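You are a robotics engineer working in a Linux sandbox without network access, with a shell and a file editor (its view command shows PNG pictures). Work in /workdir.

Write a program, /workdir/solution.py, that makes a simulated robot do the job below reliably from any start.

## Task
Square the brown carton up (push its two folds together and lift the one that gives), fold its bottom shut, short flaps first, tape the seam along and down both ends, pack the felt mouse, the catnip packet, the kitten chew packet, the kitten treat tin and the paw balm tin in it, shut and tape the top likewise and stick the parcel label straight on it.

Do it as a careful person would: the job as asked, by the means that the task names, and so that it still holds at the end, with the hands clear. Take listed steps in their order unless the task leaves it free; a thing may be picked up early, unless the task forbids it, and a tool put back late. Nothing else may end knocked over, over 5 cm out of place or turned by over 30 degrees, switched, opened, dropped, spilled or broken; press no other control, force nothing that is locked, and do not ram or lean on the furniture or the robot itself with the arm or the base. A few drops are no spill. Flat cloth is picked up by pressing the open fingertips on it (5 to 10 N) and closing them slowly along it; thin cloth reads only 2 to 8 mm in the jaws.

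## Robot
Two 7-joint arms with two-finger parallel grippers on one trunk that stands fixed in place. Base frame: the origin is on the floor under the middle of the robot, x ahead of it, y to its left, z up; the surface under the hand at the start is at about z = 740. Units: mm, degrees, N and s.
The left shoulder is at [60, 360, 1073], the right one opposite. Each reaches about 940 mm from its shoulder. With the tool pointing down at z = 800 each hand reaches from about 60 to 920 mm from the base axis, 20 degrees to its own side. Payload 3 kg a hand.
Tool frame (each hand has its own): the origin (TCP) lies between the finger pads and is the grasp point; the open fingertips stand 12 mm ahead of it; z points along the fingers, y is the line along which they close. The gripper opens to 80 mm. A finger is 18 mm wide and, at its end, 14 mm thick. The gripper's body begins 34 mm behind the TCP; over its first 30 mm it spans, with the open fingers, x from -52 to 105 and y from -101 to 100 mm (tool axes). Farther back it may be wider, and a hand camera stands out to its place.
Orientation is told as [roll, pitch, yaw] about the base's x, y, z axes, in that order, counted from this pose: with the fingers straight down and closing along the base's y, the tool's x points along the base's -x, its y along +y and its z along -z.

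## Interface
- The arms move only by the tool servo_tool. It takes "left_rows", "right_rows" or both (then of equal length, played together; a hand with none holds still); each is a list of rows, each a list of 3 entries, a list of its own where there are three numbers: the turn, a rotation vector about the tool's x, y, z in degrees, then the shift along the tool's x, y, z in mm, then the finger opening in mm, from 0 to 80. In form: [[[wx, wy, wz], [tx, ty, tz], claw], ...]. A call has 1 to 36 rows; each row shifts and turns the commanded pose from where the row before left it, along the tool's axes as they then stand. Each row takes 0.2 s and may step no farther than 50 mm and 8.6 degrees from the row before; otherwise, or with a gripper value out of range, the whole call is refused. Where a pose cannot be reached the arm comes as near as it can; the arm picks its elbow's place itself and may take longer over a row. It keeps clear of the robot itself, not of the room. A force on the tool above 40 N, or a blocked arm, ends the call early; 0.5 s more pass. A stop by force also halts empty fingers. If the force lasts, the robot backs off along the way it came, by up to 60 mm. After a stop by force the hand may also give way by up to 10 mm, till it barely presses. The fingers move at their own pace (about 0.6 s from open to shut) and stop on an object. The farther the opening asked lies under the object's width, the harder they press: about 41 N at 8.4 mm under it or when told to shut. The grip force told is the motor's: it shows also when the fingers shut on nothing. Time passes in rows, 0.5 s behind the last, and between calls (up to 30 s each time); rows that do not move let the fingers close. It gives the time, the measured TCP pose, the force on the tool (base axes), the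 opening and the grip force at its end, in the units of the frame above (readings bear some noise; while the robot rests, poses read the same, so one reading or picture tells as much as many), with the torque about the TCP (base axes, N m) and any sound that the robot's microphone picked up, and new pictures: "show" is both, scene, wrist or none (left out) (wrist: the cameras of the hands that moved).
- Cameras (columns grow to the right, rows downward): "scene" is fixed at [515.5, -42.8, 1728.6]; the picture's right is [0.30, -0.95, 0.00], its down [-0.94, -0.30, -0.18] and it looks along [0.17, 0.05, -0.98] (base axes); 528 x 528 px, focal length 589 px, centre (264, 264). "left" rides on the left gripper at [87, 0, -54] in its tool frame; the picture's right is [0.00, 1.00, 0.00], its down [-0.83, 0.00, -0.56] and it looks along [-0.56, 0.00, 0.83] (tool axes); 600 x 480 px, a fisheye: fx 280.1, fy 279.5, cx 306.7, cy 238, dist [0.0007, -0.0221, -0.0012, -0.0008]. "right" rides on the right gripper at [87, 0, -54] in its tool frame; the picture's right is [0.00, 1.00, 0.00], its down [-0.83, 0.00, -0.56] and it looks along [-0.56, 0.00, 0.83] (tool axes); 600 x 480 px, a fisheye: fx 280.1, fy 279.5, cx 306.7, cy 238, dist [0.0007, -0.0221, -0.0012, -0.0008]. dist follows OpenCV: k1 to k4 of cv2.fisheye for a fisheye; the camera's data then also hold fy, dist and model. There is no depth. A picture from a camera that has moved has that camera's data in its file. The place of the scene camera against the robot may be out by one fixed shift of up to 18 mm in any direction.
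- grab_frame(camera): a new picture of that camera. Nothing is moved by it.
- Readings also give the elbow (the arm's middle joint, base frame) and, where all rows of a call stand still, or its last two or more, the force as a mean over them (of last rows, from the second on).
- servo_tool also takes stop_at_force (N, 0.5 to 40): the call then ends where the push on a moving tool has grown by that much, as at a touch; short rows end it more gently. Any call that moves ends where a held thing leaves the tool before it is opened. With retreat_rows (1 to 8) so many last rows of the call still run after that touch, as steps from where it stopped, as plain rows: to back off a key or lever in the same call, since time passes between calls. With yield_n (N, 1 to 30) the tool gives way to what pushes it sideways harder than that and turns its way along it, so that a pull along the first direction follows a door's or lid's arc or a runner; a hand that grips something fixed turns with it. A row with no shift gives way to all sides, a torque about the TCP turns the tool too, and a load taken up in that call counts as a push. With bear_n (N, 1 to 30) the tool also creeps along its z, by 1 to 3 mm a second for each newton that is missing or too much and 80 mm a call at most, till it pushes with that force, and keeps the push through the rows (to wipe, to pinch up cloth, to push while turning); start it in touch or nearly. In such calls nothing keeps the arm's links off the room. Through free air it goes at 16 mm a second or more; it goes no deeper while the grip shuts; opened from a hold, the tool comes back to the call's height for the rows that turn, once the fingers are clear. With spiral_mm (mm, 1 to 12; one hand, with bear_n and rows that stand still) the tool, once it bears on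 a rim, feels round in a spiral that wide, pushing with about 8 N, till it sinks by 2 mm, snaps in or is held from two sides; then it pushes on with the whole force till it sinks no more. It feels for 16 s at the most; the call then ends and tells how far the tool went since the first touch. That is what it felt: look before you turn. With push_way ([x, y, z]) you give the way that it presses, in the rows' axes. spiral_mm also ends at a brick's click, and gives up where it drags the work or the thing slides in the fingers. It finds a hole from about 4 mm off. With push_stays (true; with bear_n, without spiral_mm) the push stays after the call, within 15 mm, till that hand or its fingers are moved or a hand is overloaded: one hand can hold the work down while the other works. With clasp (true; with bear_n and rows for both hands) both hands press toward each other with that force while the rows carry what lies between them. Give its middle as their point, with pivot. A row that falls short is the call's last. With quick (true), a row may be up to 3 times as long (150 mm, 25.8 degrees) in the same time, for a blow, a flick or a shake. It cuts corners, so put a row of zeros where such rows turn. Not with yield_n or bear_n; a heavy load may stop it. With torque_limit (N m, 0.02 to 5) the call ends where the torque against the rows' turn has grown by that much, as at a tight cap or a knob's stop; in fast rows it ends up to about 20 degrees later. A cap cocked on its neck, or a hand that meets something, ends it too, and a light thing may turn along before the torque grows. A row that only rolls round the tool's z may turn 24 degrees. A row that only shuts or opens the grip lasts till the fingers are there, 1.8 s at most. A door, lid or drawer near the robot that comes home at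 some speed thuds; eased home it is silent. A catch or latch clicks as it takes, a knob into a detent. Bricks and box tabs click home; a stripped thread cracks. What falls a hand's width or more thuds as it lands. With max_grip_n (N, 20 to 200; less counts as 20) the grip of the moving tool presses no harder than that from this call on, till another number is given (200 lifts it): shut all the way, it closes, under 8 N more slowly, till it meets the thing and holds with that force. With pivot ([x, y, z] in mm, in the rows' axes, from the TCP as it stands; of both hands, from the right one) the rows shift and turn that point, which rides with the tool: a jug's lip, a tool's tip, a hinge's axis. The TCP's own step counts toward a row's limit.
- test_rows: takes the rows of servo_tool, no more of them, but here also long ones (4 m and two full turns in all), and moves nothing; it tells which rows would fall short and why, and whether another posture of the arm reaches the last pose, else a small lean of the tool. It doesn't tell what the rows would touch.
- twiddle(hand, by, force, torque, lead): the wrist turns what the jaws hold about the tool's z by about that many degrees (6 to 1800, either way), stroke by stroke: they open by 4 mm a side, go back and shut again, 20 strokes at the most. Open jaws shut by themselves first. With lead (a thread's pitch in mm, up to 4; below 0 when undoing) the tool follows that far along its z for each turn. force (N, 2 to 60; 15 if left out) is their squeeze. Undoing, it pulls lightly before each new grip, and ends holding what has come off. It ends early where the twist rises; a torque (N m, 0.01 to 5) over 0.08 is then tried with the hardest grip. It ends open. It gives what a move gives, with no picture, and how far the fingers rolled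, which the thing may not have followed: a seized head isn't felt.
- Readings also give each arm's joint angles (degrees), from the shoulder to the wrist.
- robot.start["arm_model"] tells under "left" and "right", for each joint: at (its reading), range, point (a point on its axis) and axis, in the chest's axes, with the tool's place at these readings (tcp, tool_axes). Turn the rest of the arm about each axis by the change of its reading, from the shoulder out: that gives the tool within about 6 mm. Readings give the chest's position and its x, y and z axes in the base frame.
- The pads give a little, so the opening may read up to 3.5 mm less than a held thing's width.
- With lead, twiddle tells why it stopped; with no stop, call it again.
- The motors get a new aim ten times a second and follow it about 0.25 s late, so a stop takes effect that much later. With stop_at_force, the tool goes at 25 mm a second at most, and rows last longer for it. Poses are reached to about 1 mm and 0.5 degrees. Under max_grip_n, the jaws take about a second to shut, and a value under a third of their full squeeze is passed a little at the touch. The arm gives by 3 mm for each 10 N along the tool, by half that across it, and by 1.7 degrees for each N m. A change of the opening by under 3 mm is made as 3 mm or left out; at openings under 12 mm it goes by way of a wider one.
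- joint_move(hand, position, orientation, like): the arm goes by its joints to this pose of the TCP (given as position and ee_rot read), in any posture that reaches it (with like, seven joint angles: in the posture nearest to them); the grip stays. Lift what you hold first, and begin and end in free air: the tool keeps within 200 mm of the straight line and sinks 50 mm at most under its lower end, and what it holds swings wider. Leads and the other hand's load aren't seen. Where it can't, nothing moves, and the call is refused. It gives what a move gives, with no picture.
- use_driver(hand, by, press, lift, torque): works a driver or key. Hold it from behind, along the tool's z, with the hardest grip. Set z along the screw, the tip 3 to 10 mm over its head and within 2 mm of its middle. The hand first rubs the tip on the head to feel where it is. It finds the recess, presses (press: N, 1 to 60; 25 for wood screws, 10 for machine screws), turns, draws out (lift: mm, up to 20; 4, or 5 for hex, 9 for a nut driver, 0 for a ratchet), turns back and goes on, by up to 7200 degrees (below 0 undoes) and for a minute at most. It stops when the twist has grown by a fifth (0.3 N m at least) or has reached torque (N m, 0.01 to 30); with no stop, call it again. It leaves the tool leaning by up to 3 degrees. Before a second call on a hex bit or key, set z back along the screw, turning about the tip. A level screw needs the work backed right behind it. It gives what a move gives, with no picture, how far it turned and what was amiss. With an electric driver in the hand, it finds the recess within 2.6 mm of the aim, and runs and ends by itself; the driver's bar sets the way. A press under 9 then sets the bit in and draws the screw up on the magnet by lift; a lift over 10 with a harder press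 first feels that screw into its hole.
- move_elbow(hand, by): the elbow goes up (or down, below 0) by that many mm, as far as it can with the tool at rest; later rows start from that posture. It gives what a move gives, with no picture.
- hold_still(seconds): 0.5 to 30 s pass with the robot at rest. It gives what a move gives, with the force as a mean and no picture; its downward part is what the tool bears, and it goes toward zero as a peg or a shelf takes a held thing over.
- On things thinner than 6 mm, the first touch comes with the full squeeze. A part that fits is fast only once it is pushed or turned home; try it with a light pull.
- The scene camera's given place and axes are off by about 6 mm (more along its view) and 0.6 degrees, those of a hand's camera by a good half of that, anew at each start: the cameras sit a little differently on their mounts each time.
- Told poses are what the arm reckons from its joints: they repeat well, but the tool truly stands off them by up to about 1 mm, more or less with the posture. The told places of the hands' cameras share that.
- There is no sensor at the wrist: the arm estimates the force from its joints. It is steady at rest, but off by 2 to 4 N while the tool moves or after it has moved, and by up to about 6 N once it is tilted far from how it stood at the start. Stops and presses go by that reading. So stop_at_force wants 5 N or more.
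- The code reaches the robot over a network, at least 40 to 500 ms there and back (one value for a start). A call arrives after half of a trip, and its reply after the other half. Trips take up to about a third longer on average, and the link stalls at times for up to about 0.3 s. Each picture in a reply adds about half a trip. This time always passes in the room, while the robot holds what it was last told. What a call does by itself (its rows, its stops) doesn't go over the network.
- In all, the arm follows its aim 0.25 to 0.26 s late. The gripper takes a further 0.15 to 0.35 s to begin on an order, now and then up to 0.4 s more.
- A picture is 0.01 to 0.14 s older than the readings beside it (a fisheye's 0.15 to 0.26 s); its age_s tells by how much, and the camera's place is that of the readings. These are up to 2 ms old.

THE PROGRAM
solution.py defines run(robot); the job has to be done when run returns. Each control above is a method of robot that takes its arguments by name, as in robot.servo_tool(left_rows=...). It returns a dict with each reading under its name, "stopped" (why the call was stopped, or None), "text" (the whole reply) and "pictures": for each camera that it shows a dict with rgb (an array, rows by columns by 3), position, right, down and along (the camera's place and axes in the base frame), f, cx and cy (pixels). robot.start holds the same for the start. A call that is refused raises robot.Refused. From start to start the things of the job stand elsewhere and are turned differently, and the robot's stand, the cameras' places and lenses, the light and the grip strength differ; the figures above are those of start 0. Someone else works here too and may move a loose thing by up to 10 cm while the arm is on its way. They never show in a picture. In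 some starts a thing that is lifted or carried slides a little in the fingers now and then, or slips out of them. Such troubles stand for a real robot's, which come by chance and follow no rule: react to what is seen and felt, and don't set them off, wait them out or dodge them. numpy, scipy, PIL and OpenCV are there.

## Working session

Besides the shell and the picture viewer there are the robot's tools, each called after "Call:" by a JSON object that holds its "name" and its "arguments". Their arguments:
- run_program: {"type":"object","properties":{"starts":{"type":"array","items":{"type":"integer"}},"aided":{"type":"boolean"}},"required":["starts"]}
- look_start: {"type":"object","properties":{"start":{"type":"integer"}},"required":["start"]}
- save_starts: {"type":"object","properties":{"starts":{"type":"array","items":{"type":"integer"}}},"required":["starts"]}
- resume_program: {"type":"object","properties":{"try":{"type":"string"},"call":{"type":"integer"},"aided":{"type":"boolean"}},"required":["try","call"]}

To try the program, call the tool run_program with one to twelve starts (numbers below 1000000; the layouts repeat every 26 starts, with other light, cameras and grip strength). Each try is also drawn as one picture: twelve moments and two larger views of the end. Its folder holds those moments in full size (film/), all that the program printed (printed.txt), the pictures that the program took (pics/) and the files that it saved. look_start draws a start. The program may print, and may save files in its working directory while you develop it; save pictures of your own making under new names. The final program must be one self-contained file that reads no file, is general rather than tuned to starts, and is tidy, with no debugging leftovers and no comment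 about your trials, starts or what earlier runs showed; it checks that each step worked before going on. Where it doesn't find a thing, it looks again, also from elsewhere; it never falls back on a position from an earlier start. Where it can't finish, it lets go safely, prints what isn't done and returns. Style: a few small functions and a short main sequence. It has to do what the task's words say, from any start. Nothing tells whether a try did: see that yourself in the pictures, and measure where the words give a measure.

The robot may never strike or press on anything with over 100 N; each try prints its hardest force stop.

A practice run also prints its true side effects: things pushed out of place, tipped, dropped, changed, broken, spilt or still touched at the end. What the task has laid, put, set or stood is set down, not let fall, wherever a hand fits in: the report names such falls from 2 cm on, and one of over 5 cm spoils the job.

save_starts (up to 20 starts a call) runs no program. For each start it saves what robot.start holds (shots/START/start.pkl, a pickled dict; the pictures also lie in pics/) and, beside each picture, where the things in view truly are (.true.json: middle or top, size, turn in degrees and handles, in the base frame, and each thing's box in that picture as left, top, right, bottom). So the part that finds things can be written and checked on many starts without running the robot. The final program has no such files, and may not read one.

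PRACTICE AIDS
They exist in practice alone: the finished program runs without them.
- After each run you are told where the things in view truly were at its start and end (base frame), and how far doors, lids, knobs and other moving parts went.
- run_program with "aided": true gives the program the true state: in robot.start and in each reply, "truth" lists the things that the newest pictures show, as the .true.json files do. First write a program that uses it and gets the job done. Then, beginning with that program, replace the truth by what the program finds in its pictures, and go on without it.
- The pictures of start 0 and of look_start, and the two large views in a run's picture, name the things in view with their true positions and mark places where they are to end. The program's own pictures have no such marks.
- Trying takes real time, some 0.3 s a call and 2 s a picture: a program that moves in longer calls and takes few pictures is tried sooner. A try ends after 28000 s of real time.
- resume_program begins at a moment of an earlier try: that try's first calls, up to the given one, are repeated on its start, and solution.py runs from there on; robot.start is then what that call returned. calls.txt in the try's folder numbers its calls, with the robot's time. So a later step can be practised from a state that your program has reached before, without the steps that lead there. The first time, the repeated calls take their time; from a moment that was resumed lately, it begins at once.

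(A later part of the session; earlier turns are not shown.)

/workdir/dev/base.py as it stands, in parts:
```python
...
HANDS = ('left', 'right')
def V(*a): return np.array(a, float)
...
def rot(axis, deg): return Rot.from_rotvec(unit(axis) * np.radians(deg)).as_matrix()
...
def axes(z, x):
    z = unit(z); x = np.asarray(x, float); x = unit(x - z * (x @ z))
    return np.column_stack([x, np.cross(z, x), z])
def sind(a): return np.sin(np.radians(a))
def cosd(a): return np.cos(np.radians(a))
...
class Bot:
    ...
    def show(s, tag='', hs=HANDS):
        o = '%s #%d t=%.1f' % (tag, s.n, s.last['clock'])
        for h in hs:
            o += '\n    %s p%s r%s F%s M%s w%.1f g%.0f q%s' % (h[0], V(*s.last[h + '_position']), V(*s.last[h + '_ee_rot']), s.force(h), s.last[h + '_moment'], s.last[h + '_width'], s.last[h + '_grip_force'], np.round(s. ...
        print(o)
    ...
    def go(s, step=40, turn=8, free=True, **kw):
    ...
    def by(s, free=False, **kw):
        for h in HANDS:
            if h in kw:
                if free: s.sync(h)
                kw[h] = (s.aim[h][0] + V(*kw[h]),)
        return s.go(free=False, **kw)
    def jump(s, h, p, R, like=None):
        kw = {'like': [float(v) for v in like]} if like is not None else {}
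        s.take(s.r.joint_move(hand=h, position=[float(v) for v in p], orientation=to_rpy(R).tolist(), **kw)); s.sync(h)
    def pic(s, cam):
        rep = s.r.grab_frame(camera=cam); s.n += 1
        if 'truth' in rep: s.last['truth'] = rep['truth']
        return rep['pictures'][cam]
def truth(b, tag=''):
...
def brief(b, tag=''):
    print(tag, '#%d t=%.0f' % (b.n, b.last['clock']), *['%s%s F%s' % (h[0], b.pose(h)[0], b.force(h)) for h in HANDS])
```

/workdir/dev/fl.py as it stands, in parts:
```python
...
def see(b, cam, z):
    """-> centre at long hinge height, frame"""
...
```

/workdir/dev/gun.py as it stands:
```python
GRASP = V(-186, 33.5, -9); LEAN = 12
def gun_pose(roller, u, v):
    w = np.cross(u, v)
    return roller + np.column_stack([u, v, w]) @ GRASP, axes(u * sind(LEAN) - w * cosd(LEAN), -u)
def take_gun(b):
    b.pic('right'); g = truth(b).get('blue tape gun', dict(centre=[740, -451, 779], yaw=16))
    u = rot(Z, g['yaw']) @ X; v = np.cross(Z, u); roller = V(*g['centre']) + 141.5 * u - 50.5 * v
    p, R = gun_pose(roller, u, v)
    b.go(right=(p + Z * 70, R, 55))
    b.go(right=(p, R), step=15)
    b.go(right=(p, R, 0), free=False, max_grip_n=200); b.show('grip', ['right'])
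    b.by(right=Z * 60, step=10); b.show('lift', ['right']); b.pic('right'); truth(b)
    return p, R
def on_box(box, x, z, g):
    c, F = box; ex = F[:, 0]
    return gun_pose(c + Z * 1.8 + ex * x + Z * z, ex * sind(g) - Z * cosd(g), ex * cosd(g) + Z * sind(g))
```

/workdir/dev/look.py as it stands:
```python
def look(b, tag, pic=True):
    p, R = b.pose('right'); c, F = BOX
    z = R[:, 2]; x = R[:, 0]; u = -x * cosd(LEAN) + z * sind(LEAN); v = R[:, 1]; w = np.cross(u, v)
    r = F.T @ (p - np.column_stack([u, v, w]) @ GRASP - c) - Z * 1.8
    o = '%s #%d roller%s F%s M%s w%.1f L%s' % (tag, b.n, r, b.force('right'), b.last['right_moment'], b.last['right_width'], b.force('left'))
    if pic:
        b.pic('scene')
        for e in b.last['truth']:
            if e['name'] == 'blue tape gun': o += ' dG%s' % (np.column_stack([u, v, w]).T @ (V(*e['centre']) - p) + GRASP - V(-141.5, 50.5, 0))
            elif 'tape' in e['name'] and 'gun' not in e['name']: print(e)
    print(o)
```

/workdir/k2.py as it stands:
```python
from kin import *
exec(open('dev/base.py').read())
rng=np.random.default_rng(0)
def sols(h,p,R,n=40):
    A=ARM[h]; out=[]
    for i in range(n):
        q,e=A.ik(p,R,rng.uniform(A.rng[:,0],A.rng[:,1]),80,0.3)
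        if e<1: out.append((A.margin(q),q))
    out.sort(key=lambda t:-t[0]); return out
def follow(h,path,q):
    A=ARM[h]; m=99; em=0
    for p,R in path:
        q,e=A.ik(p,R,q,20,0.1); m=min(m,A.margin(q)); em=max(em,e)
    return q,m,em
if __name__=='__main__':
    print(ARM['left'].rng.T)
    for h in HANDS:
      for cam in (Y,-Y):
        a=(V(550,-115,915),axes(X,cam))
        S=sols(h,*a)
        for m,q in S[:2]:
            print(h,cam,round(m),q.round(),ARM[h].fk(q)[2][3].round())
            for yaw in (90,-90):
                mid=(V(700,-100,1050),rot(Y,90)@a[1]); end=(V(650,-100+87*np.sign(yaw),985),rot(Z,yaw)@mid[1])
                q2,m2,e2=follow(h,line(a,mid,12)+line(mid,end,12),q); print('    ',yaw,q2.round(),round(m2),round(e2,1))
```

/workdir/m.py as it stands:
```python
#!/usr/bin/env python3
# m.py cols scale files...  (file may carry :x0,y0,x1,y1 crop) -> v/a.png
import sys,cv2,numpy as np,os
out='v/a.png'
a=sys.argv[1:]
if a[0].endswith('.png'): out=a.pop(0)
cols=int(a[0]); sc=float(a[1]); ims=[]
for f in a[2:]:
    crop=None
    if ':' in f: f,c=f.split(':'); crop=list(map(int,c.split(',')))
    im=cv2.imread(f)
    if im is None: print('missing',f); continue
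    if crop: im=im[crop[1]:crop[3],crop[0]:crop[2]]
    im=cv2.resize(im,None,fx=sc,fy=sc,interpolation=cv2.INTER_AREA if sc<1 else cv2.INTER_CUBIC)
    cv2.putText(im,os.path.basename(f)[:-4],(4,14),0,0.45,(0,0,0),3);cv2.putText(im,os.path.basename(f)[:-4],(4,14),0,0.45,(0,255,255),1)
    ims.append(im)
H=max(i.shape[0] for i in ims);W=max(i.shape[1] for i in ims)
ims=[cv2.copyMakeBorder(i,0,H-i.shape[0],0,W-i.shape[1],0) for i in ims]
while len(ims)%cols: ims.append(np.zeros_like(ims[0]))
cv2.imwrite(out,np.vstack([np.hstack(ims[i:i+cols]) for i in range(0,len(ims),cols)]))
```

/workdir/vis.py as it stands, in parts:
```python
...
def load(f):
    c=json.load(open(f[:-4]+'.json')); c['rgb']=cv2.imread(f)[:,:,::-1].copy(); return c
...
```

```bash
cd /workdir && cat > k6.py <<'E'
from k2 import *
exec(open('dev/gun.py').read())
from multiprocessing import Pool
def best(P):
    S=[s for s in sols('right',*P,30) if abs(s[1][0])<100]
    return ('%3.0f %-38s'%(S[0][0],S[0][1].round().astype(int))) if S else ' -- '+' '*38
def job(a):
    x,y,z,yaw=a; box=(V(x,y,z),rot(Z,yaw))
    return str(a)+' | '.join(best(on_box(box,*k)) for k in ((132,-45,-48),(0,12,5),(-124,-50,55)))
if __name__=='__main__':
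    J=[(x,y,z,yaw) for yaw in (-10,-20,-30,-40) for x,y in ((570,-30),(600,-30),(590,40),(600,-110)) for z in (916,836)]
    with Pool(2) as p:
        for r in p.map(job,J): print(r)
E
time python3 k6.py
```

```text
(570, -30, 916, -10) --                                        |  49 [ -5   3  27 125 100  56  47]          |  10 [ 90 -18 -43 162 154  50 -54]         
(570, -30, 836, -10) --                                        |  49 [-49  39  79 125  85  28  34]          |  16 [-45  48  78 158 148  47 -90]         
(600, -30, 916, -10) --                                        |  55 [-34  13  58 119  92  49  48]          |  15 [ 97 -17 -54 159 149  49 -52]         
(600, -30, 836, -10) --                                        |  54 [-46  43  77 120  78  27  39]          |  19 [-45  46  76 154 145  45 -85]         
(590, 40, 916, -10) --                                        |  60 [-30  22  66 114  92  36  46]          |   4 [-45  21  97 149 160  46 -65]         
(590, 40, 836, -10) --                                        |  59 [-28  35  65 115  93  30  34]          |   9 [-29  47  72 147 155  48 -89]         
(600, -110, 916, -10) --                                        |  50 [-42   7  54 124  90  61  48]          |  11 [-81  50 106 163 138  29 -73]         
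(600, -110, 836, -10) --                                        |  49 [ 14  12  -4 125  98  68  39]          |  13 [-66  52  81 161 131  37 -82]         
(570, -30, 916, -20) 11 [  3  56   4  65  89  71 108]          |  49 [-59  35  95 125  98  18  34]          |  --                                       
(570, -30, 836, -20) 15 [  0  66   9  60  85  68 104]          |  45 [-18  11  43 129 115  46  30]          |   1 [ -38   62   74  153  163   54 -110]  
(600, -30, 916, -20)  5 [  3  66   4  50  86  71 114]          |  52 [-45  14  72 122 103  38  42]          |  --                                       
(600, -30, 836, -20)  7 [  3  77   6  41  85  71 112]          |  49 [ 23  12  -1 124 115  52  35]          |   2 [ -37   56   74  150  162   52 -103]  
(590, 40, 916, -20)  5 [  8  65   6  51  87  65 114]          |  57 [-34  24  73 115 107  24  35]          |  --                                       
(590, 40, 836, -20)  7 [  7  77   9  42  85  65 112]          |  47 [-14  22  49 117 117  34  26]          |  --                                       
(600, -110, 916, -20)  5 [ -3  65   2  51  85  78 114]          |  46 [-70  39  96 128  80  22  46]          |   3 [-71  38 106 161 161  42 -81]         
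(600, -110, 836, -20)  8 [  0  76  -4  43  91  79 111]          |  46 [-62  50  87 128  82  17  32]          |  12 [-54  52  77 159 152  48 -97]         
(570, -30, 916, -30) 20 [-8 47 15 83 90 60 99]                 |  41 [-63  19  96 126 123  24  25]          |  --                                       
(570, -30, 836, -30) 25 [-9 56 17 79 90 59 94]                 |  34 [-45  23  75 128 130  29  11]          |   4 [ -36  -53  108  144 -160   49  -13]  
(600, -30, 916, -30) 16 [ -6  53  14  73  88  60 103]          |  46 [-52  21  84 121 118  23  27]          |  --                                       
(600, -30, 836, -30) 20 [-6 61 14 69 89 60 99]                 |  35 [ 44  11 -20 126 129  47  31]          |   0 [ -40  -57  108  142 -164   50   -8]  
(590, 40, 916, -30) 17 [ -4  53  19  74  89  53 102]          |  36 [-15  11  51 116 128  26  29]          |   1 [  79    9  -17  134 -163   47  -63]  
(590, 40, 836, -30) 22 [-3 62 19 69 90 53 97]                 |  29 [ -5  18  40 118 135  32  17]          |   4 [ -46  -54  113  130 -160   43  -18]  
(600, -110, 916, -30) 15 [ -9  52   8  73  88  68 104]          |  47 [-70  35  98 127 104  16  29]          |  --                                       
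(600, -110, 836, -30) 19 [ -7  61   5  69  91  70 100]          |  42 [ 44   7 -29 132 121  53  33]          |  --                                       
(570, -30, 916, -40) 30 [-32  46  43  97  88  41  89]          |  25 [-45 -10  74 130 139  35  36]          |  13 [  85    7  -22  139 -151   50  -70]  
(570, -30, 836, -40) 36 [-31  56  42  93  87  41  83]          |  17 [ 76   7 -48 132 147  41  22]          |  16 [ -45  -50  112  133 -148   40  -29]  
(600, -30, 916, -40) 26 [-24  48  35  89  88  45  93]          |  28 [-68 -14  94 126 136  38  42]          |  10 [  93   10  -34  136 -154   48  -65]  
(600, -30, 836, -40) 32 [-23  56  33  85  89  46  87]          |  20 [ 43   9 -16 127 144  39  22]          |  12 [ -50  -51  113  131 -152   40  -26]  
(590, 40, 916, -40) 30 [-25  52  46  89  88  34  89]          |  21 [-70 -26 100 120 143  38  49]          |  17 [  88   18  -25  124 -147   45  -70]  
(590, 40, 836, -40) 36 [-23  60  42  86  89  36  83]          |  12 [ 77  17 -44 121 152  38  26]          |  19 [ -54  -55  116  118 -145   33  -31]  
(600, -110, 916, -40) 23 [-23  45  23  89  89  56  96]          |  37 [ 24  -4  -4 131 127  36  35]          |   2 [ -32  -15   87  147 -162   47  -51]  
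(600, -110, 836, -40) 29 [-23  54  23  85  88  56  90]          |  31 [-50  12  69 132 133  37  17]          |   7 [ -44  -50  108  144 -157   47  -18]  
real	0m24.098s
user	0m47.287s
sys	0m0.115s
```

```bash
cd /workdir && cat > k6.py <<'E'
from k2 import *
exec(open('dev/gun.py').read())
from multiprocessing import Pool
def best(P):
    S=[s for s in sols('right',*P,14) if abs(s[1][0])<100 and s[1][4]>0]
    return S[0][0] if S else -9
def job(a):
    y,yaw,k=a
    return '%4d %4d %s: '%a+'  '.join('/'.join('%2.0f'%best(on_box((V(x,y,z),rot(Z,yaw)),*k)) for z in (916,836)) for x in (XS if k[0]<0 else XF))
XS=(600,640,680,720,760); XF=(540,570,600,630)
if __name__=='__main__':
    J=[(y,yaw,k) for k in ((-124,-50,52),(132,-45,-45)) for yaw in (-15,-22,-30) for y in (0,-80,-160)]
    with Pool(2) as p:
        for r in p.map(job,J): print(r)
E
time python3 k6.py
```

```text
   0  -15 (-124, -50, 52):  2/ 5   7/ 5  13/15  14/19  20/24
 -80  -15 (-124, -50, 52): 13/17  17/15  23/25  28/30  30/34
-160  -15 (-124, -50, 52):  9/ 4  12/10  20/21  21/26  32/34
   0  -22 (-124, -50, 52): -9/-9  -9/-9  -9/ 2   2/ 6   8/ 7
 -80  -22 (-124, -50, 52): -9/ 5   3/ 1   8/11  13/15  17/15
-160  -22 (-124, -50, 52):  8/ 6  13/12  20/23  23/27  29/30
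   0  -30 (-124, -50, 52): -9/-9  -9/-9  -9/-9  -9/-9  -9/-9
 -80  -30 (-124, -50, 52): -9/-9  -9/-9  -9/-9  -9/ 1   2/ 1
-160  -30 (-124, -50, 52): -9/ 4  -9/ 5   4/ 8   8/ 8  11/ 7
   0  -15 (132, -45, -45): 15/19   9/12  -9/-9  -9/-9
 -80  -15 (132, -45, -45): 16/21  11/15   2/-9  -9/-9
-160  -15 (132, -45, -45): 16/-9  11/15   2/-9  -9/-9
   0  -22 (132, -45, -45): 21/26  16/21  10/14  -9/-9
 -80  -22 (132, -45, -45): 21/22  17/21  -9/15   3/-9
-160  -22 (132, -45, -45): 20/25  16/20  11/14   2/-9
   0  -30 (132, -45, -45): 27/32  23/27  19/24  -9/18
 -80  -30 (132, -45, -45): 26/32  22/28  18/23  13/18
-160  -30 (132, -45, -45): 24/30  21/26  17/22  12/-9
real	0m20.716s
user	0m38.955s
sys	0m0.109s
```

```bash
cd /workdir
sed -n '/^def square/,$p' runs/016_start104/solution.py | tail -32; echo ------; sed -n '/^def run/,$p' runs/015_start104/solution.py; echo -----;  sed -n '/^def run/,$p' runs/023_start104/solution.py; cat runs/016_start104/printed.txt | cut -c1-200 | head -40
```

```text
    to((2, 50, 1, 2, 5, 0), 10, '52')
    to((25, 60, 1, 1, 15, 5), 10, '85')
    to((58, 62, 1, 1, 18, 15), 12, '120')
    to((top - 78, 78, 1, 1, 32, 28), 10, 'top')
    to((58, 62, 1, 0, 18, 15), 10, '120')
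    to((32, 74, 1, 0, 30, 15), 8, 'back')
    to((7, 88, 1, 0, 38, 15), 8, 'back')
    b.by(left=Y * 12, right=-Y * 3 + Z * 2, step=2, show='scene'); brief(b, 'off'); truth(b)
    b.by(left=Y * 20 + Z * 120, step=30, show='scene'); brief(b, 'off'); truth(b)
    b.by(right=-Y * 40 + Z * 5, step=4, show='scene'); brief(b, 'off'); truth(b)
    b.by(right=-Y * 150 + Z * 120, step=40, show='scene'); brief(b, 'off'); truth(b)
def run(robot):
    b = Bot(robot); b.claw = {'left': 50, 'right': 50}
    R = axes(X, Y); P = V(553, -116, 914.5)
    b.go(left=((500, 50, 960), rot(Y, 45) @ R, 60)); b.show('', ['left'])
    b.go(left=(P - X * 60, R), show='wrist'); b.show('', ['left'])
    b.go(left=(P, R), step=15)
    b.go(left=(P, R, 0), free=False, max_grip_n=40, show='scene'); b.show('pinch', ['left']); truth(b)
    b.go(right=((660, -400, 1050),), step=30)
    goal = V(595, -30, 0)
    def pose(th, yaw, xy, up):
        return np.r_[xy, T + 241 * sind(th) + 174.5 * cosd(th) + up], rot(Z, yaw) @ rot(Y, th) @ R
    path = [pose(90 * k / 15, 0, P[:2] + (V(650, -40) - P[:2]) * k / 15, min(k * 10, 25)) for k in range(1, 16)]
    b.play({'left': path}, show='scene'); b.show('up', ['left']); truth(b)
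    end = pose(90, 90, goal[:2] + V(0, 87), 25)
    b.go(left=end, free=False, turn=7, show='scene'); b.show('yawed', ['left']); truth(b)
    b.by(left=-Z * 25, step=5, show='scene'); b.show('down', ['left']); truth(b)
    b.go(left=(None, None, 40), free=False, show='scene'); truth(b)
    b.by(left=Z * 120, show='scene'); T_ = truth(b)
    for k, e in T_.items():
        if 'carton' in k: print(k, e.get('centre'), e.get('now'))
    b.pic('left')
------
def run(robot):
    b = Bot(robot)
    square(b, V(666, 92), V(665, -298), V(660, -105), 150)
    b.take(b.r.hold_still(seconds=10)); b.pic('scene'); truth(b); b.show()
-----
def run(robot):
    b = Bot(robot); b.claw = {'left': 50, 'right': 0}
    b.go(left=((516.5, -30, 925),), step=5); b.show('hold', ['left']); box = see(b, 'right', 916.5)
    b.go(right=((640, -400, 1000), DOWN, 55))
    take_gun(b)
    b.by(right=Z * 250)
    b.go(right=on_box(box, 170, 60, 0)); look(b, 'ready')
    b.go(right=on_box(box, 140, -50, -5), step=20); look(b, 'beside')
    W = 113.6 + 12
    for d in (0, 3, 6):
        b.go(right=on_box(box, W - d, -50, -5), step=3, free=False); b.take(robot.hold_still(seconds=0.5)); brief(b, 'press%d' % d)
    look(b, 'pressed')
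    for z in (-35, -20, -5):
        b.go(right=on_box(box, W - 6, z, -5), step=5, free=False); b.show('up%d' % z, ['right'])
    look(b, 'up')
    b.play({'right': [on_box(box, 111.6 + np.interp(a, [0, 90], [8, 10]) * cosd(a), -2 + 10 * sind(a), 0) for a in (0, 20, 40, 60, 80, 90)]}); look(b, 'corner')
    for x in (95, 80, 65):
        b.go(right=on_box(box, x, 8, 0), step=5, free=False); b.show('top%d' % x, ['right'])
    look(b, 'top')
   #1 NOTE stops so far: 1, the hardest at 47 N
 #1 t=51.7
    l p[501.   50.7 959.9] r[ 44.9  -0.4 -90.1] F[-0.1 -1.5 -2. ] M[0.06, -0.22, 0.14] w60.1 g0 q[123.  34. -84. 149. -11.  -6. -28.]
   #2 NOTE stops so far: 1, the hardest at 47 N
 #2 t=54.2
    l p[ 492.7 -116.1  914.1] r[ 89.9   0.1 -90.1] F[-0.8 -0.3  0.7] M[0.04, 0.13, 0.11] w60.1 g0 q[132.  98. -79. 125. -22.   7.  35.]
   #3 NOTE stops so far: 1, the hardest at 47 N
   #4 NOTE stops so far: 1, the hardest at 47 N
pinch #4 t=58.7
    l p[ 553.1 -115.9  915. ] r[ 89.8   0.1 -90.1] F[ 0.6 -0.9  0.9] M[0.05, 0.12, 0.31] w3.4 g21 q[121.  99. -82. 117. -31.   4.  42.]
 TRUE BBF:0 BTF:0 BW:93 C[664, -106, 742] y-88 t0 FBF:0 LBF:0 RBF:-0 RTF:-0 RW:87
   #5 NOTE stops so far: 1, the hardest at 47 N
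   #6 NOTE stops so far: 1, the hardest at 47 N
up #6 t=65.3
    l p[ 649.8  -39.8 1005.6] r[  0.2   0.2 -90.1] F[-0.6 -2.4 -2.4] M[0.27, -0.08, 0.23] w3.4 g21 q[ 52.  35. -24.  81.  14.  67. -64.]
 TRUE BBF:-3 BTF:0 BW:95 C[480, -24, 884] y-90 t87 FBF:0 LBF:0 LW:85 RBF:-0 RW:85
   #7 NOTE stops so far: 1, the hardest at 47 N
yawed #7 t=69.1
    l p[ 595.    57.7 1006.2] r[ 0.4  0.2 -0.2] F[-1.5 -2.1 -4.4] M[0.29, -0.05, 0.13] w3.4 g21 q[ 70.  20. -44. 108.  16.  59.  19.]
 TRUE BBF:-3 BTF:0 BW:98 C[569, -110, 884] y0 t86 FBF:0 LBF:0 LW:82 RBF:-0 RW:82
   #8 NOTE stops so far: 1, the hardest at 47 N
down #8 t=71.2
    l p[594.5  56.8 985.5] r[ 0.  -0.6 -0.1] F[-2.4 -1.4  8.3] M[0.2, -0.03, 0.3] w3.4 g21 q[ 69.  22. -43. 110.  18.  55.  18.]
 TRUE BBF:-0 BTF:-0 BW:99 C[568, -115, 873] y0 t90 FBF:0 LBF:0 LW:81 RBF:-0 RW:81
   #9 NOTE stops so far: 1, the hardest at 47 N
 TRUE BBF:-0 BTF:-0 BW:99 C[567, -114, 871] y0 t90 FBF:0 LBF:-0 LW:81 RBF:0 RW:81
   #10 NOTE stops so far: 1, the hardest at 47 N
 TRUE BBF:-0 BW:99 C[567, -114, 871] y0 t90 FBF:0 G[740, -451, 779] y16 t0 LBF:-0 LW:81 RBF:0 RW:81
brown carton [567.0, -114.0, 871.0] None
brown carton inside None None
brown carton back bottom flap [593.0, 58.0, 960.0] -0.1
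brown carton right bottom flap [692.0, -29.0, 956.0] 0.0
brown carton left bottom flap [468.0, -28.0, 956.0] -0.0
brown carton front bottom flap [567.0, -114.0, 960.0] 0.1
brown carton back wall [593.0, 58.0, 871.0] 99.1
brown carton right wall [692.0, -28.0, 871.0] 80.9
brown carton left wall [468.0, -28.0, 871.0] 80.9
```

```bash
cd /workdir && for r in 018 019 020 021 022; do echo == $r; sed -n '/^def run/,$p' runs/${r}_start104/solution.py; done; python3 -c "
import pickle
s=pickle.load(open('shots/104/start.pkl','rb')); print(s.keys())"; python3 - <<'E'
import json,glob
for f in glob.glob('/workdir/shots/104/pics/*scene.true.json'):
    d=json.load(open(f))
    for e in (d if isinstance(d,list) else d['things'])[:16]: print(e)
E
```

```text
== 018
def run(robot):
    b = Bot(robot); b.claw = {'left': 0, 'right': 0}
    b.go(right=((600, -260, 1120), axes(-Z, Y)))
    b.by(left=-Z * 4, step=2); b.show('pressed', ['left'])
    P0 = b.aim['left']; H = V(595, 55.5, 916.5 - 4)
    a = 0
    for t in (10, 20, 40, 60):
        b.play({'left': [about(P0, H, -X, a + (t - a) * k / 5) for k in range(1, 6)]}); a = t
        b.take(robot.hold_still(seconds=0.5)); b.show('out%d' % t, ['left']); T_ = carton(b, 'right')
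    def roll(mid, n, th1, r1=88):
        H = np.r_[mid, 912.5] + n * 1.8; s = np.cross(Z, n); s = s * np.sign(s[1])
        def pose(th, d):
            u = Z * cosd(th) + n * sind(th); w = n * cosd(th) - Z * sind(th)
            tilt = np.interp(th, [0, 40], [15, 0])
            R = axes(-Z * cosd(tilt) + n * sind(tilt), s)
            return H + u * 88 - w * 3.6 + Z * d - R[:, 2] * 12 - s * 10, R
        b.go(right=pose(0, 40) + (0,))
        b.go(right=pose(0, 3), step=15)
        d = -2
        b.go(right=pose(0, d), step=2)
        a = 0
        for t in th1:
            b.play({'right': [pose(a + (t - a) * k / 6, d) for k in range(1, 7)]}); b.take(robot.hold_still(seconds=0.5)); brief(b, 'th%d' % t); carton(b, 'right'); a = t
        b.by(right=Z * 110, step=10); carton(b, 'right')
    n = V(cosd(-9), sind(-9), 0)
    roll(V(470, -28), n, [20, 50, 88])
    roll(V(693, -28), -n, [20, 50, 88])
    b.go(right=((581, -38, 1030), axes(-Z, Y), 80))
    for z in (0, -20, -35, -48):
        b.go(right=((581, -38, 916 + 12 + z),), step=10); b.take(robot.hold_still(seconds=0.5)); brief(b, 'both %d' % z); carton(b, 'right')
        b.go(right=((581, -38, 1010),), step=15); carton(b, 'right')
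    b.take(robot.hold_still(seconds=10)); carton(b, 'right')
== 019
def run(robot):
    b = Bot(robot); b.claw = {'left': 0, 'right': 0}
    b.go(right=((600, -330, 1100), axes(-Z, -Y)))
    splay(b, V(595, 56.5, 916.5), np.eye(3))
    b.go(left=((520, -20, 1100), axes(-Z, Y), 0))
    box = see(b, 'left', 916.5)
    shut(b, box, 916.5)
== 020
def run(robot):
    b = Bot(robot); b.claw = {'left': 0, 'right': 0}
    b.jump('right', V(620, -260, 1080), axes(Y, Z), like=[-3, 22, 17, 114, 80, 75, 54]); b.show()
    splay(b, V(595, 56.5, 916.5), np.eye(3), 65)
    b.go(left=((520, -20, 1100), axes(-Z, Y), 0))
    box = see(b, 'left', 916.5)
    shut(b, box, 916.5)
== 021
def run(robot):
    b = Bot(robot); b.claw = {'left': 50, 'right': 0}
    print(robot.start['text']); print(robot.start['stopped'])
    b.pic('scene'); b.pic('left'); b.pic('right')
== 022
def run(robot):
    b = Bot(robot); b.claw = {'left': 50, 'right': 0}
    b.go(left=((516.5, -30, 925),), step=5); b.show('hold', ['left']); box = see(b, 'right', 916.5)
    b.go(right=((640, -400, 1000), DOWN, 55))
    take_gun(b)
    b.by(right=Z * 250)
    b.go(right=on_box(box, 170, 60, 0)); look(b, 'ready')
    b.go(right=on_box(box, 140, -50, -5), step=20); look(b, 'beside')
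    W = 113.6 + 12
    for d in (0, 3, 6):
        b.go(right=on_box(box, W - d, -50, -5), step=3, free=False); b.take(robot.hold_still(seconds=0.5)); brief(b, 'press%d' % d)
    look(b, 'pressed')
    for z in (-35, -20, -5):
        b.go(right=on_box(box, W - 6, z, -5), step=5, free=False); b.show('up%d' % z, ['right'])
    look(b, 'up')
    b.play({'right': [on_box(box, 111.6 + np.interp(a, [0, 90], [8, 10]) * cosd(a), -2 + 10 * sind(a), 0) for a in (0, 20, 40, 60, 80, 90)]}); look(b, 'corner')
    for x in (95, 80, 65):
        b.go(right=on_box(box, x, 8, 0), step=5, free=False); b.show('top%d' % x, ['right'])
    look(b, 'top')
dict_keys(['stopped', 'text', 'clock', 'left_position', 'left_ee_rot', 'left_wrist_force', 'left_moment', 'left_width', 'left_grip_force', 'left_joint angles', 'left_elbow', 'right_position', 'right_ee_rot', 'right_wrist_force', 'right_moment', 'right_width', 'right_grip_force', 'right_joint angles', 'right_elbow', 'chest position', 'chest axes', 'pictures', 'arm_model'])
{'name': 'brown carton', 'centre': [666.0, -18.0, 742.0], 'size': [220.0, 91.0, 4.0], 'yaw': -90.0, 'tilt': 0, 'foot_top_z': [740.0, 743.0], 'box': [212, 274, 323, 347]}
{'name': 'felt mouse', 'centre': [661.0, 173.0, 762.0], 'size': [85.0, 28.0, 25.0], 'yaw': 0.0, 'tilt': 0, 'foot_top_z': [749.0, 774.0], 'box': [172, 336, 217, 380]}
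{'name': 'brown carton inside', 'top': [627.0, -18.0, 828.0], 'size': [208.0, 158.0], 'yaw': -90.0}
{'name': 'catnip packet', 'centre': [836.0, 313.0, 766.0], 'size': [84.0, 44.0, 32.0], 'yaw': -88.0, 'tilt': 0, 'foot_top_z': [750.0, 782.0], 'box': [25, 318, 89, 377]}
{'name': 'kitten chew packet', 'centre': [752.0, 315.0, 767.0], 'size': [74.0, 50.0, 34.0], 'yaw': -93.0, 'tilt': 0, 'foot_top_z': [750.0, 784.0], 'box': [59, 357, 121, 415]}
{'name': 'kitten treat tin', 'centre': [836.0, 193.0, 771.0], 'size': [50.0, 50.0, 42.0], 'yaw': -90.0, 'tilt': 0, 'foot_top_z': [750.0, 792.0], 'box': [95, 277, 131, 312]}
{'name': 'paw balm tin', 'centre': [756.0, 215.0, 764.0], 'size': [42.0, 42.0, 28.0], 'yaw': -90.0, 'tilt': 0, 'foot_top_z': [750.0, 778.0], 'box': [122, 325, 151, 353]}
{'name': 'parcel label', 'centre': [583.0, 297.0, 825.0], 'size': [76.0, 114.0, 0.0], 'yaw': -90.0, 'tilt': 0, 'foot_top_z': [824.0, 826.0], 'box': [120, 408, 214, 489]}
{'name': 'label feeder', 'centre': [609.0, 297.0, 787.0], 'size': [120.0, 118.0, 75.0], 'yaw': -90.0, 'tilt': 0, 'foot_top_z': [750.0, 825.0], 'box': [97, 385, 212, 501]}
{'name': 'goods board', 'centre': [700.0, 255.0, 745.0], 'size': [220.0, 340.0, 10.0], 'yaw': -90.0, 'tilt': 0, 'foot_top_z': [740.0, 750.0], 'box': [25, 268, 266, 466]}
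{'name': 'brown carton back bottom flap', 'centre': [576.0, -188.0, 752.0], 'handles': [[541.0, -223.0, 752.0]], 'moves': 'turns', 'axis': [-0.01, -1.0, 0.0], 'pivot': [620.0, -188.0, 752.0], 'now': 0.0, 'shut_open': [90.0, 0.0], 'box': [324, 191, 438, 308]}
{'name': 'brown carton front bottom flap', 'centre': [577.0, -18.0, 742.0], 'handles': [[543.0, 18.0, 742.0]], 'moves': 'turns', 'axis': [0.01, 1.0, 0.0], 'pivot': [621.0, -18.0, 742.0], 'now': 0.0, 'shut_open': [90.0, 0.0], 'box': [283, 274, 368, 382]}
{'name': 'brown carton left bottom flap', 'centre': [581.0, 7.0, 749.0], 'handles': [[546.0, -20.0, 750.0]], 'moves': 'turns', 'axis': [-0.01, -1.0, 0.03], 'pivot': [625.0, 7.0, 749.0], 'now': 0.0, 'shut_open': [90.0, 0.0], 'box': [251, 274, 358, 380]}
{'name': 'brown carton back wall', 'centre': [665.0, -188.0, 752.0], 'moves': 'turns', 'axis': [-1.0, 0.01, 0.0], 'pivot': [665.0, -298.0, 750.0], 'now': 178.0, 'shut_open': [90.0, 0.0], 'box': [283, 157, 408, 274]}
{'name': 'brown carton left wall', 'centre': [666.0, 7.0, 749.0], 'moves': 'turns', 'axis': [-1.0, 0.01, 0.0], 'pivot': [666.0, -78.0, 750.0], 'now': 2.0, 'shut_open': [90.0, 0.0], 'box': [213, 240, 321, 344]}
{'name': 'tea towel', 'centre': [450.0, 702.0, 882.0], 'corners': [[616.0, 584.0, 880.0], [614.0, 812.0, 881.0], [283.0, 815.0, 880.0], [288.0, 584.0, 880.0]], 'top_z': 896.0, 'own_corners': [[283.0, 815.0, 880.0], [285.0, 811.0, 882.0], [292.0, 812.0, 883.0], [296.0, 812.0, 886.0]], 'lies_open': 0.27}
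```

```bash
cd /workdir && cat > dev/turn.py <<'E'
HOME = V(578, -115); HOME_YAW = -18
def put_gun(b, p, R):
    b.go(right=(p + Z * 250, R))
    b.go(right=(p + Z * 25, R)); b.go(right=(p - Z * 1, R), step=6); b.show('gun down', ['right'])
    b.go(right=(p, R, 55), free=False); b.by(right=Z * 120)
def turn_over(b, box, goal):
    c, F = box; c = np.r_[c[:2], T + 178.3 - 70]; out = 88.6
    def state(c, F, a, gap):
        G = F @ rot(Y, a); tau = np.interp(a, [0, 180], [20, -18])
        RR = G @ axes(Y * cosd(tau) - Z * sind(tau), -Z); RL = F @ axes(-Y - Z, Y)
        e = -9 * np.sign(tau)
        right = c + G @ V(0, -out - gap, -e) - RR @ V(e, 0, 12)
        left = c + F @ V(0, out + gap, 0) - RL @ V(-9, 0, 12)
        return {'left': (left, RL, 0), 'right': (right, RR, 70)}
    def play(S, **kw): return b.play({h: [s[h] for s in S] for h in HANDS}, **kw)
    s = state(c, F, 0, 25)
    b.go(left=(s['left'][0] + Z * 120,) + s['left'][1:])
    b.jump('right', s['right'][0] + Z * 120 - F[:, 1] * 40, s['right'][1], like=[-20, 30, 30, 125, 75, 60, -130]); b.show('ready')
    b.go(**s, step=25)
    play([state(c, F, 0, g) for g in (16, 9, 5, 2, 0, -2, -3, -4, -4)]); b.show('clasp'); b.pic('scene'); truth(b)
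    up = np.r_[c[:2], T + 175]; c1, F1 = goal; mid = np.r_[c1[:2], T + 175]
    play([state(c + (up - c) * k / 5, F, 0, -4) for k in range(1, 6)]); brief(b, 'up'); b.pic('scene'); truth(b)
    turn = Rot.from_matrix(F.T @ F1).as_rotvec(degrees=True)[2]
    for i in range(3):
        play([state(up + (mid - up) * f, F @ rot(Z, turn * f), 180 * f, -4) for f in (i + np.arange(1, 10) / 9) / 3]); b.show('turn'); b.pic('scene'); truth(b)
    play([state(np.r_[c1[:2], T + 70 + h], F1, 180, -4) for h in (85, 65, 45, 30, 18, 10, 5, 2, 0, 0)]); b.show('down'); b.pic('scene'); truth(b)
    play([state(np.r_[c1[:2], T + 70], F1, 180, g) for g in (-2, 0, 3, 8, 20, 35)])
    b.by(left=Z * 150 + F1[:, 1] * 20, right=Z * 150 - F1[:, 1] * 20); b.pic('scene'); truth(b)
E
cat > dev/e1.py <<'E'
def run(robot):
    b = Bot(robot); b.claw = {'left': 50, 'right': 0}
    box = see(b, 'scene', 916.5)
    u = rot(Z, 16) @ X; v = np.cross(Z, u); roller = V(740, -451, 779) + 141.5 * u - 50.5 * v
    put_gun(b, *gun_pose(roller, u, v)); b.pic('right'); truth(b)
    turn_over(b, box, (np.r_[HOME, 0], rot(Z, HOME_YAW)))
E
cat > b.sh <<'E'
cat dev/base.py dev/sq.py dev/fl.py dev/gun.py dev/look.py dev/turn.py $(ls dev/pack.py dev/tape.py dev/label.py 2>/dev/null) dev/e1.py > solution.py; python3 -c "import ast;ast.parse(open('solution.py').read())"
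E
sh b.sh; cat > k7.py <<'E'
from k2 import *
F=rot(Z,-10); c=V(575,-60,848)
def st(a,z):
    G=F@rot(Y,a); tau=np.interp(a,[0,180],[20,-18]); RR=G@axes(Y*cosd(tau)-Z*sind(tau),-Z)
    return np.r_[c[:2],z]+G@V(0,-100,0),RR
P=[st(0,848)]+[st(a,915) for a in range(0,181,10)]+[st(180,810)]
for m,q in sols('right',*P[0],20)[:8]:
    q2,m2,e=follow('right',P,q); print(round(m),q.round(),q2.round(),round(m2),round(e))
print(st(90,0)[1])
E
python3 k7.py
```

```text
42 [  24.   28.  -19.  132.  101.   73. -155.] [  9.  33.  -4. 129. 100.  70.  19.] 37 0
42 [  32.   29.  -27.  132.  103.   76. -155.] [ 15.  34. -10. 129. 101.  73.  20.] 37 0
40 [-112.  -55.  116.  134.  123.  105. -145.] [-119.  -55.  124.  131.  124.  104.   30.] 34 0
29 [ 115.  -70. -110.  137.   35.   13. -130.] [ 125.  -62. -119.  131.   61.   24.   27.] 29 0
[[-1.  -0.   0.2]
 [ 0.2  0.   1. ]
 [-0.   1.  -0. ]]
```

```bash
cd /workdir && sed -i 's/like=\[-20, 30, 30, 125, 75, 60, -130\]/like=[10, 25, -5, 132, 95, 70, -150]/' dev/turn.py && sh b.sh
```

```text
(no output)
```

Call:
{"name": "resume_program", "arguments": {"try": "029_start104", "call": 158, "aided": true}}

```text
start 104: the program crashed; ended at 351 s after 23 calls; force stops 1, the hardest at 60 N; side effects: gift is still touched; gift back is still touched; gift front bottom is still touched; picture: runs/038_start104/film.png
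truly, at the start (base frame, mm): brown carton middle [666.0, -18.0, 742.0], turned -90.0 degrees; felt mouse middle [661.0, 173.0, 762.0], turned 0.0 degrees; brown carton inside top [627.0, -18.0, 828.0], turned -90.0 degrees; catnip packet middle [836.0, 313.0, 766.0], turned -88.0 degrees; kitten chew packet middle [752.0, 315.0, 767.0], turned -93.0 degrees; kitten treat tin middle [836.0, 193.0, 771.0], turned -90.0 degrees; paw balm tin middle [756.0, 215.0, 764.0], turned -90.0 degrees; parcel label middle [583.0, 297.0, 825.0], turned -90.0 degrees; label feeder middle [609.0, 297.0, 787.0], turned -90.0 degrees; goods board middle [700.0, 255.0, 745.0], turned -90.0 degrees; brown carton back bottom flap middle [576.0, -188.0, 752.0], turned to 0.0 degrees (shut 90.0, open 0.0); brown carton front bottom flap middle [577.0, -18.0, 742.0], turned to 0.0 degrees (shut 90.0, open 0.0); brown carton left bottom flap middle [581.0, 7.0, 749.0], turned to 0.0 degrees (shut 90.0, open 0.0); brown carton back wall middle [665.0, -188.0, 752.0], turned to 178.0 degrees (shut 90.0, open 0.0); brown carton left wall middle [666.0, 7.0, 749.0], turned to 2.0 degrees (shut 90.0, open 0.0); tea towel middle [450.0, 702.0, 882.0], its own corners [[283.0, 815.0, 880.0], [285.0, 811.0, 882.0], [292.0, 812.0, 883.0], [296.0, 812.0, 886.0]], 27% lying open
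truly, at the end (base frame, mm): brown carton middle [508.0, -178.0, 896.0], turned -26.0 degrees; felt mouse middle [661.0, 173.0, 762.0], turned 0.0 degrees; brown carton inside top [556.0, -108.0, 939.0], turned -26.0 degrees; catnip packet middle [836.0, 313.0, 766.0], turned -88.0 degrees; kitten chew packet middle [752.0, 315.0, 767.0], turned -93.0 degrees; kitten treat tin middle [836.0, 193.0, 771.0], turned -90.0 degrees; paw balm tin middle [756.0, 215.0, 764.0], turned -90.0 degrees; parcel label middle [583.0, 297.0, 825.0], turned -90.0 degrees; brown carton back wall middle [593.0, -27.0, 905.0], turned to 92.2 degrees (shut 90.0, open 0.0); brown carton front bottom flap middle [537.0, -148.0, 942.0], turned to 90.2 degrees (shut 90.0, open 0.0); brown carton back bottom flap middle [583.0, -73.0, 946.0], turned to 90.2 degrees (shut 90.0, open 0.0); brown carton right bottom flap middle [619.0, -138.0, 921.0], turned to 89.9 degrees (shut 90.0, open 0.0); brown carton back top flap middle [573.0, -10.0, 820.0], turned to -1.3 degrees (shut 90.0, open 0.0); brown carton right wall middle [646.0, -150.0, 869.0], turned to 87.8 degrees (shut 90.0, open 0.0); brown carton left bottom flap middle [500.0, -82.0, 960.0], turned to 89.9 degrees (shut 90.0, open 0.0); brown carton front top flap middle [488.0, -161.0, 811.0], turned to 0.7 degrees (shut 90.0, open 0.0)
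truly, parts that move: brown carton back bottom flap turns from 90 (shut) to 0 (open) degrees: 0 at the start, 0 to 90.2 on the way, 90.2 at the end; brown carton front bottom flap turns from 90 (shut) to 0 (open) degrees: 0 at the start, 0 to 90.2 on the way, 90.2 at the end; brown carton left bottom flap turns from 90 (shut) to 0 (open) degrees: 0 at the start, 0 to 89.9 on the way, 89.9 at the end; brown carton back wall turns from 90 (shut) to 0 (open) degrees: 178 at the start, 92.2 to 178 on the way, 92.2 at the end; brown carton left wall turns from 90 (shut) to 0 (open) degrees: 2 at the start, 2 to 87.8 on the way, 87.8 at the end; brown carton right bottom flap turns from 90 (shut) to 0 (open) degrees: 89.9 at the start, 89.9 to 89.9 on the way, 89.9 at the end; brown carton right wall turns from 90 (shut) to 0 (open) degrees: 87.8 at the start, 87.8 to 87.8 on the way, 87.8 at the end; brown carton back top flap turns from 90 (shut) to 0 (open) degrees: -0 at the start, -2.5 to -0 on the way, -1.3 at the end
600.1  10.1 917.2] r[   0.5  -44.9 -103.3] F[-0.4  5.9 -1. ] M[-0.15, -0.02, -0.01] w0.0 g15 q[  50.   30.  -30.  109.   73.   62. -126.]
    r p[ 553.2 -186.1  914.2] r[ 86.6  30.1 -19.2] F[-2.3 -3.9  0. ] M[-0.56, 0.07, 0.19] w70.4 g0 q[  2.  21.  -3. 138. 105.  83. -40.]
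 TRUE BBF:90 BTF:0 BW:92 C[520, -162, 876] y-18 t87 FBF:90 FTF:1 LBF:90 RBF:90 RW:88
turn #19 t=347.8
    l p[611.4 -18.5 920. ] r[   0.6  -45.1 -107.8] F[3.1 4.6 0.5] M[0.17, 0.13, -0.06] w0.0 g15 q[  50.   35.  -30.  101.   72.   67. -125.]
    r p[ 550.  -211.3  928.6] r[ 10.7  72.7 -97. ] F[-0.8 -6.8 25.5] M[-0.52, -1.09, 0.37] w72.2 g5 q[  2.  12.  -2. 141.  98.  67.  25.]
 TRUE BBF:90 BTF:-2 BW:92 C[506, -179, 895] y-25 t89 FBF:90 FTF:7 LBF:90 RBF:90 RW:88
   #21 NOTE stopped in row 2 (right hand): the force on the tool passed its limit at 60 N (the readings are from after the stop); the commanded pose is now the measured one
down #21 t=349.6
    l p[612.6 -17.4 914.6] r[   0.6  -44.8 -107.9] F[-0.2  2.  -2.6] M[0.02, -0.01, 0.01] w0.0 g15 q[  50.   35.  -29.  101.   72.   66. -125.]
    r p[ 552.4 -214.9  928.6] r[ 14.4  73.2 -94. ] F[ 0.4 -2.   6.1] M[-0.54, -0.21, 0.18] w70.1 g1 q[  1.  12.  -3. 141.  98.  68.  24.]
 TRUE BBF:90 BTF:-1 BW:92 C[508, -178, 896] y-26 t86 FBF:90 FTF:1 LBF:90 RBF:90 RW:88
Traceback (most recent call last):
  File "solution.py", line 262, in run
    turn_over(b, box, (np.r_[HOME, 0], rot(Z, HOME_YAW)))
    ~~~~~~~~~^^^^^^^^^^^^^^^^^^^^^^^^^^^^^^^^^^^^^^^^^^^^
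  File "solution.py", line 255, in turn_over
    play([state(np.r_[c1[:2], T + 70], F1, 180, g) for g in (-2, 0, 3, 8, 20, 35)])
    ~~~~^^^^^^^^^^^^^^^^^^^^^^^^^^^^^^^^^^^^^^^^^^^^^^^^^^^^^^^^^^^^^^^^^^^^^^^^^^^
  File "solution.py", line 243, in play
    def play(S, **kw): return b.play({h: [s[h] for s in S] for h in HANDS}, **kw)
                              ~~~~~~^^^^^^^^^^^^^^^^^^^^^^^^^^^^^^^^^^^^^^^^^^^^^
  File "solution.py", line 57, in play
    rep = s.take(s.r.servo_tool(**a, **k))
                 ~~~~~~~~~~~~~~^^^^^^^^^^
Refused: row 1 steps farther than a row can; nothing moved
```

```bash
cd /workdir && cut -c1-170 runs/038_start104/printed.txt | head -32; ./m.py 4 0.7 $(ls runs/038_start104/pics/*scene.png | tail -7)
```

```text
 TRUE BBF:90 BTF:-0 BW:92 C[566, -121, 871] y-3 t90 G[564, -235, 1198] y-107 t90 LBF:90 RBF:90 RW:88
    box [573.5 -34.5 871. ] -3.0 [87.8]
gun down #4 t=319.4
    r p[ 702.3 -479.4  770.6] r[ -0.4 -12.6  16.1] F[ 0.5  1.4 -0.2] M[-0.4, -0.14, -0.11] w22.0 g22 q[-18.  42.   7. 110.   3.  17. -32.]
 TRUE BBF:90 BW:92 C[566, -121, 871] y-3 t90 G[740, -451, 779] y16 t0 LBF:90 RBF:90 RW:88
ready #9 t=329.3
    l p[579.8  94.  970.6] r[  0.  -45.  -93.1] F[-0.7 -0.7 -1.6] M[-0.13, 0.06, 0.11] w0.0 g16 q[  53.   15.  -37.  123.   69.   57. -122.]
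    r p[ 565.  -201.9  973.5] r[  0.  -69.9  87.1] F[-0.5  0.7  1.9] M[-0.32, -0.08, 0.03] w54.9 g0 q[   8.   12.  -10.  131.   80.   75. -141.]
clasp #11 t=334.9
    l p[579.6  68.1 850.3] r[  0.  -44.8 -92.9] F[ 0.2  7.3 -0.8] M[-0.07, 0.03, -0.12] w0.0 g16 q[  49.   31.  -30.  119.   84.   56. -134.]
    r p[ 568.8 -137.5  852.5] r[  0.2 -69.8  86.7] F[ 1.2 -7.5  4.5] M[-0.61, 0.05, 0.26] w70.1 g0 q[  11.   29.   -4.  126.   91.   69. -153.]
 TRUE BBF:90 BTF:0 BW:92 C[566, -121, 871] y-3 t90 FBF:90 FTF:1 LBF:90 RBF:90 RW:88
up #13 t=338 l[579.5  66.5 916.9] F[-0.8  5.2 -2.7] r[ 569.3 -136.6  920.4] F[ 1.1 -2.8  2.2]
 TRUE BBF:90 BTF:0 BW:92 C[565, -123, 871] y-3 t90 FBF:90 FTF:1 LBF:90 RBF:90 RW:88
turn #15 t=340.9
    l p[589.5  38.7 916.9] r[  0.2 -44.8 -97.8] F[-1.7  4.8 -0.1] M[0.05, 0.03, 0.06] w0.0 g16 q[  52.   26.  -32.  116.   75.   59. -126.]
    r p[ 563.6 -161.2  916.3] r[ 85.6 -29.8   0.2] F[ 2.9 -3.8  2.9] M[-0.5, -0.09, 0.09] w69.8 g0 q[  5.  27.  -5. 127.  91.  88. -94.]
 TRUE BBF:90 BTF:0 BW:92 C[555, -147, 871] y-2 t85 FBF:90 FTF:1 LBF:90 RBF:90 RW:88
turn #17 t=344.4
    l p[600.1  10.1 917.2] r[   0.5  -44.9 -103.3] F[-0.4  5.9 -1. ] M[-0.15, -0.02, -0.01] w0.0 g15 q[  50.   30.  -30.  109.   73.   62. -126.]
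    r p[ 553.2 -186.1  914.2] r[ 86.6  30.1 -19.2] F[-2.3 -3.9  0. ] M[-0.56, 0.07, 0.19] w70.4 g0 q[  2.  21.  -3. 138. 105.  83. -40.]
 TRUE BBF:90 BTF:0 BW:92 C[520, -162, 876] y-18 t87 FBF:90 FTF:1 LBF:90 RBF:90 RW:88
turn #19 t=347.8
    l p[611.4 -18.5 920. ] r[   0.6  -45.1 -107.8] F[3.1 4.6 0.5] M[0.17, 0.13, -0.06] w0.0 g15 q[  50.   35.  -30.  101.   72.   67. -125.]
    r p[ 550.  -211.3  928.6] r[ 10.7  72.7 -97. ] F[-0.8 -6.8 25.5] M[-0.52, -1.09, 0.37] w72.2 g5 q[  2.  12.  -2. 141.  98.  67.  25.]
 TRUE BBF:90 BTF:-2 BW:92 C[506, -179, 895] y-25 t89 FBF:90 FTF:7 LBF:90 RBF:90 RW:88
   #21 NOTE stopped in row 2 (right hand): the force on the tool passed its limit at 60 N (the readings are from after the stop); the commanded pose is now the measured o
down #21 t=349.6
    l p[612.6 -17.4 914.6] r[   0.6  -44.8 -107.9] F[-0.2  2.  -2.6] M[0.02, -0.01, 0.01] w0.0 g15 q[  50.   35.  -29.  101.   72.   66. -125.]
    r p[ 552.4 -214.9  928.6] r[ 14.4  73.2 -94. ] F[ 0.4 -2.   6.1] M[-0.54, -0.21, 0.18] w70.1 g1 q[  1.  12.  -3. 141.  98.  68.  24.]
 TRUE BBF:90 BTF:-1 BW:92 C[508, -178, 896] y-26 t86 FBF:90 FTF:1 LBF:90 RBF:90 RW:88
Traceback (most recent call last):
```

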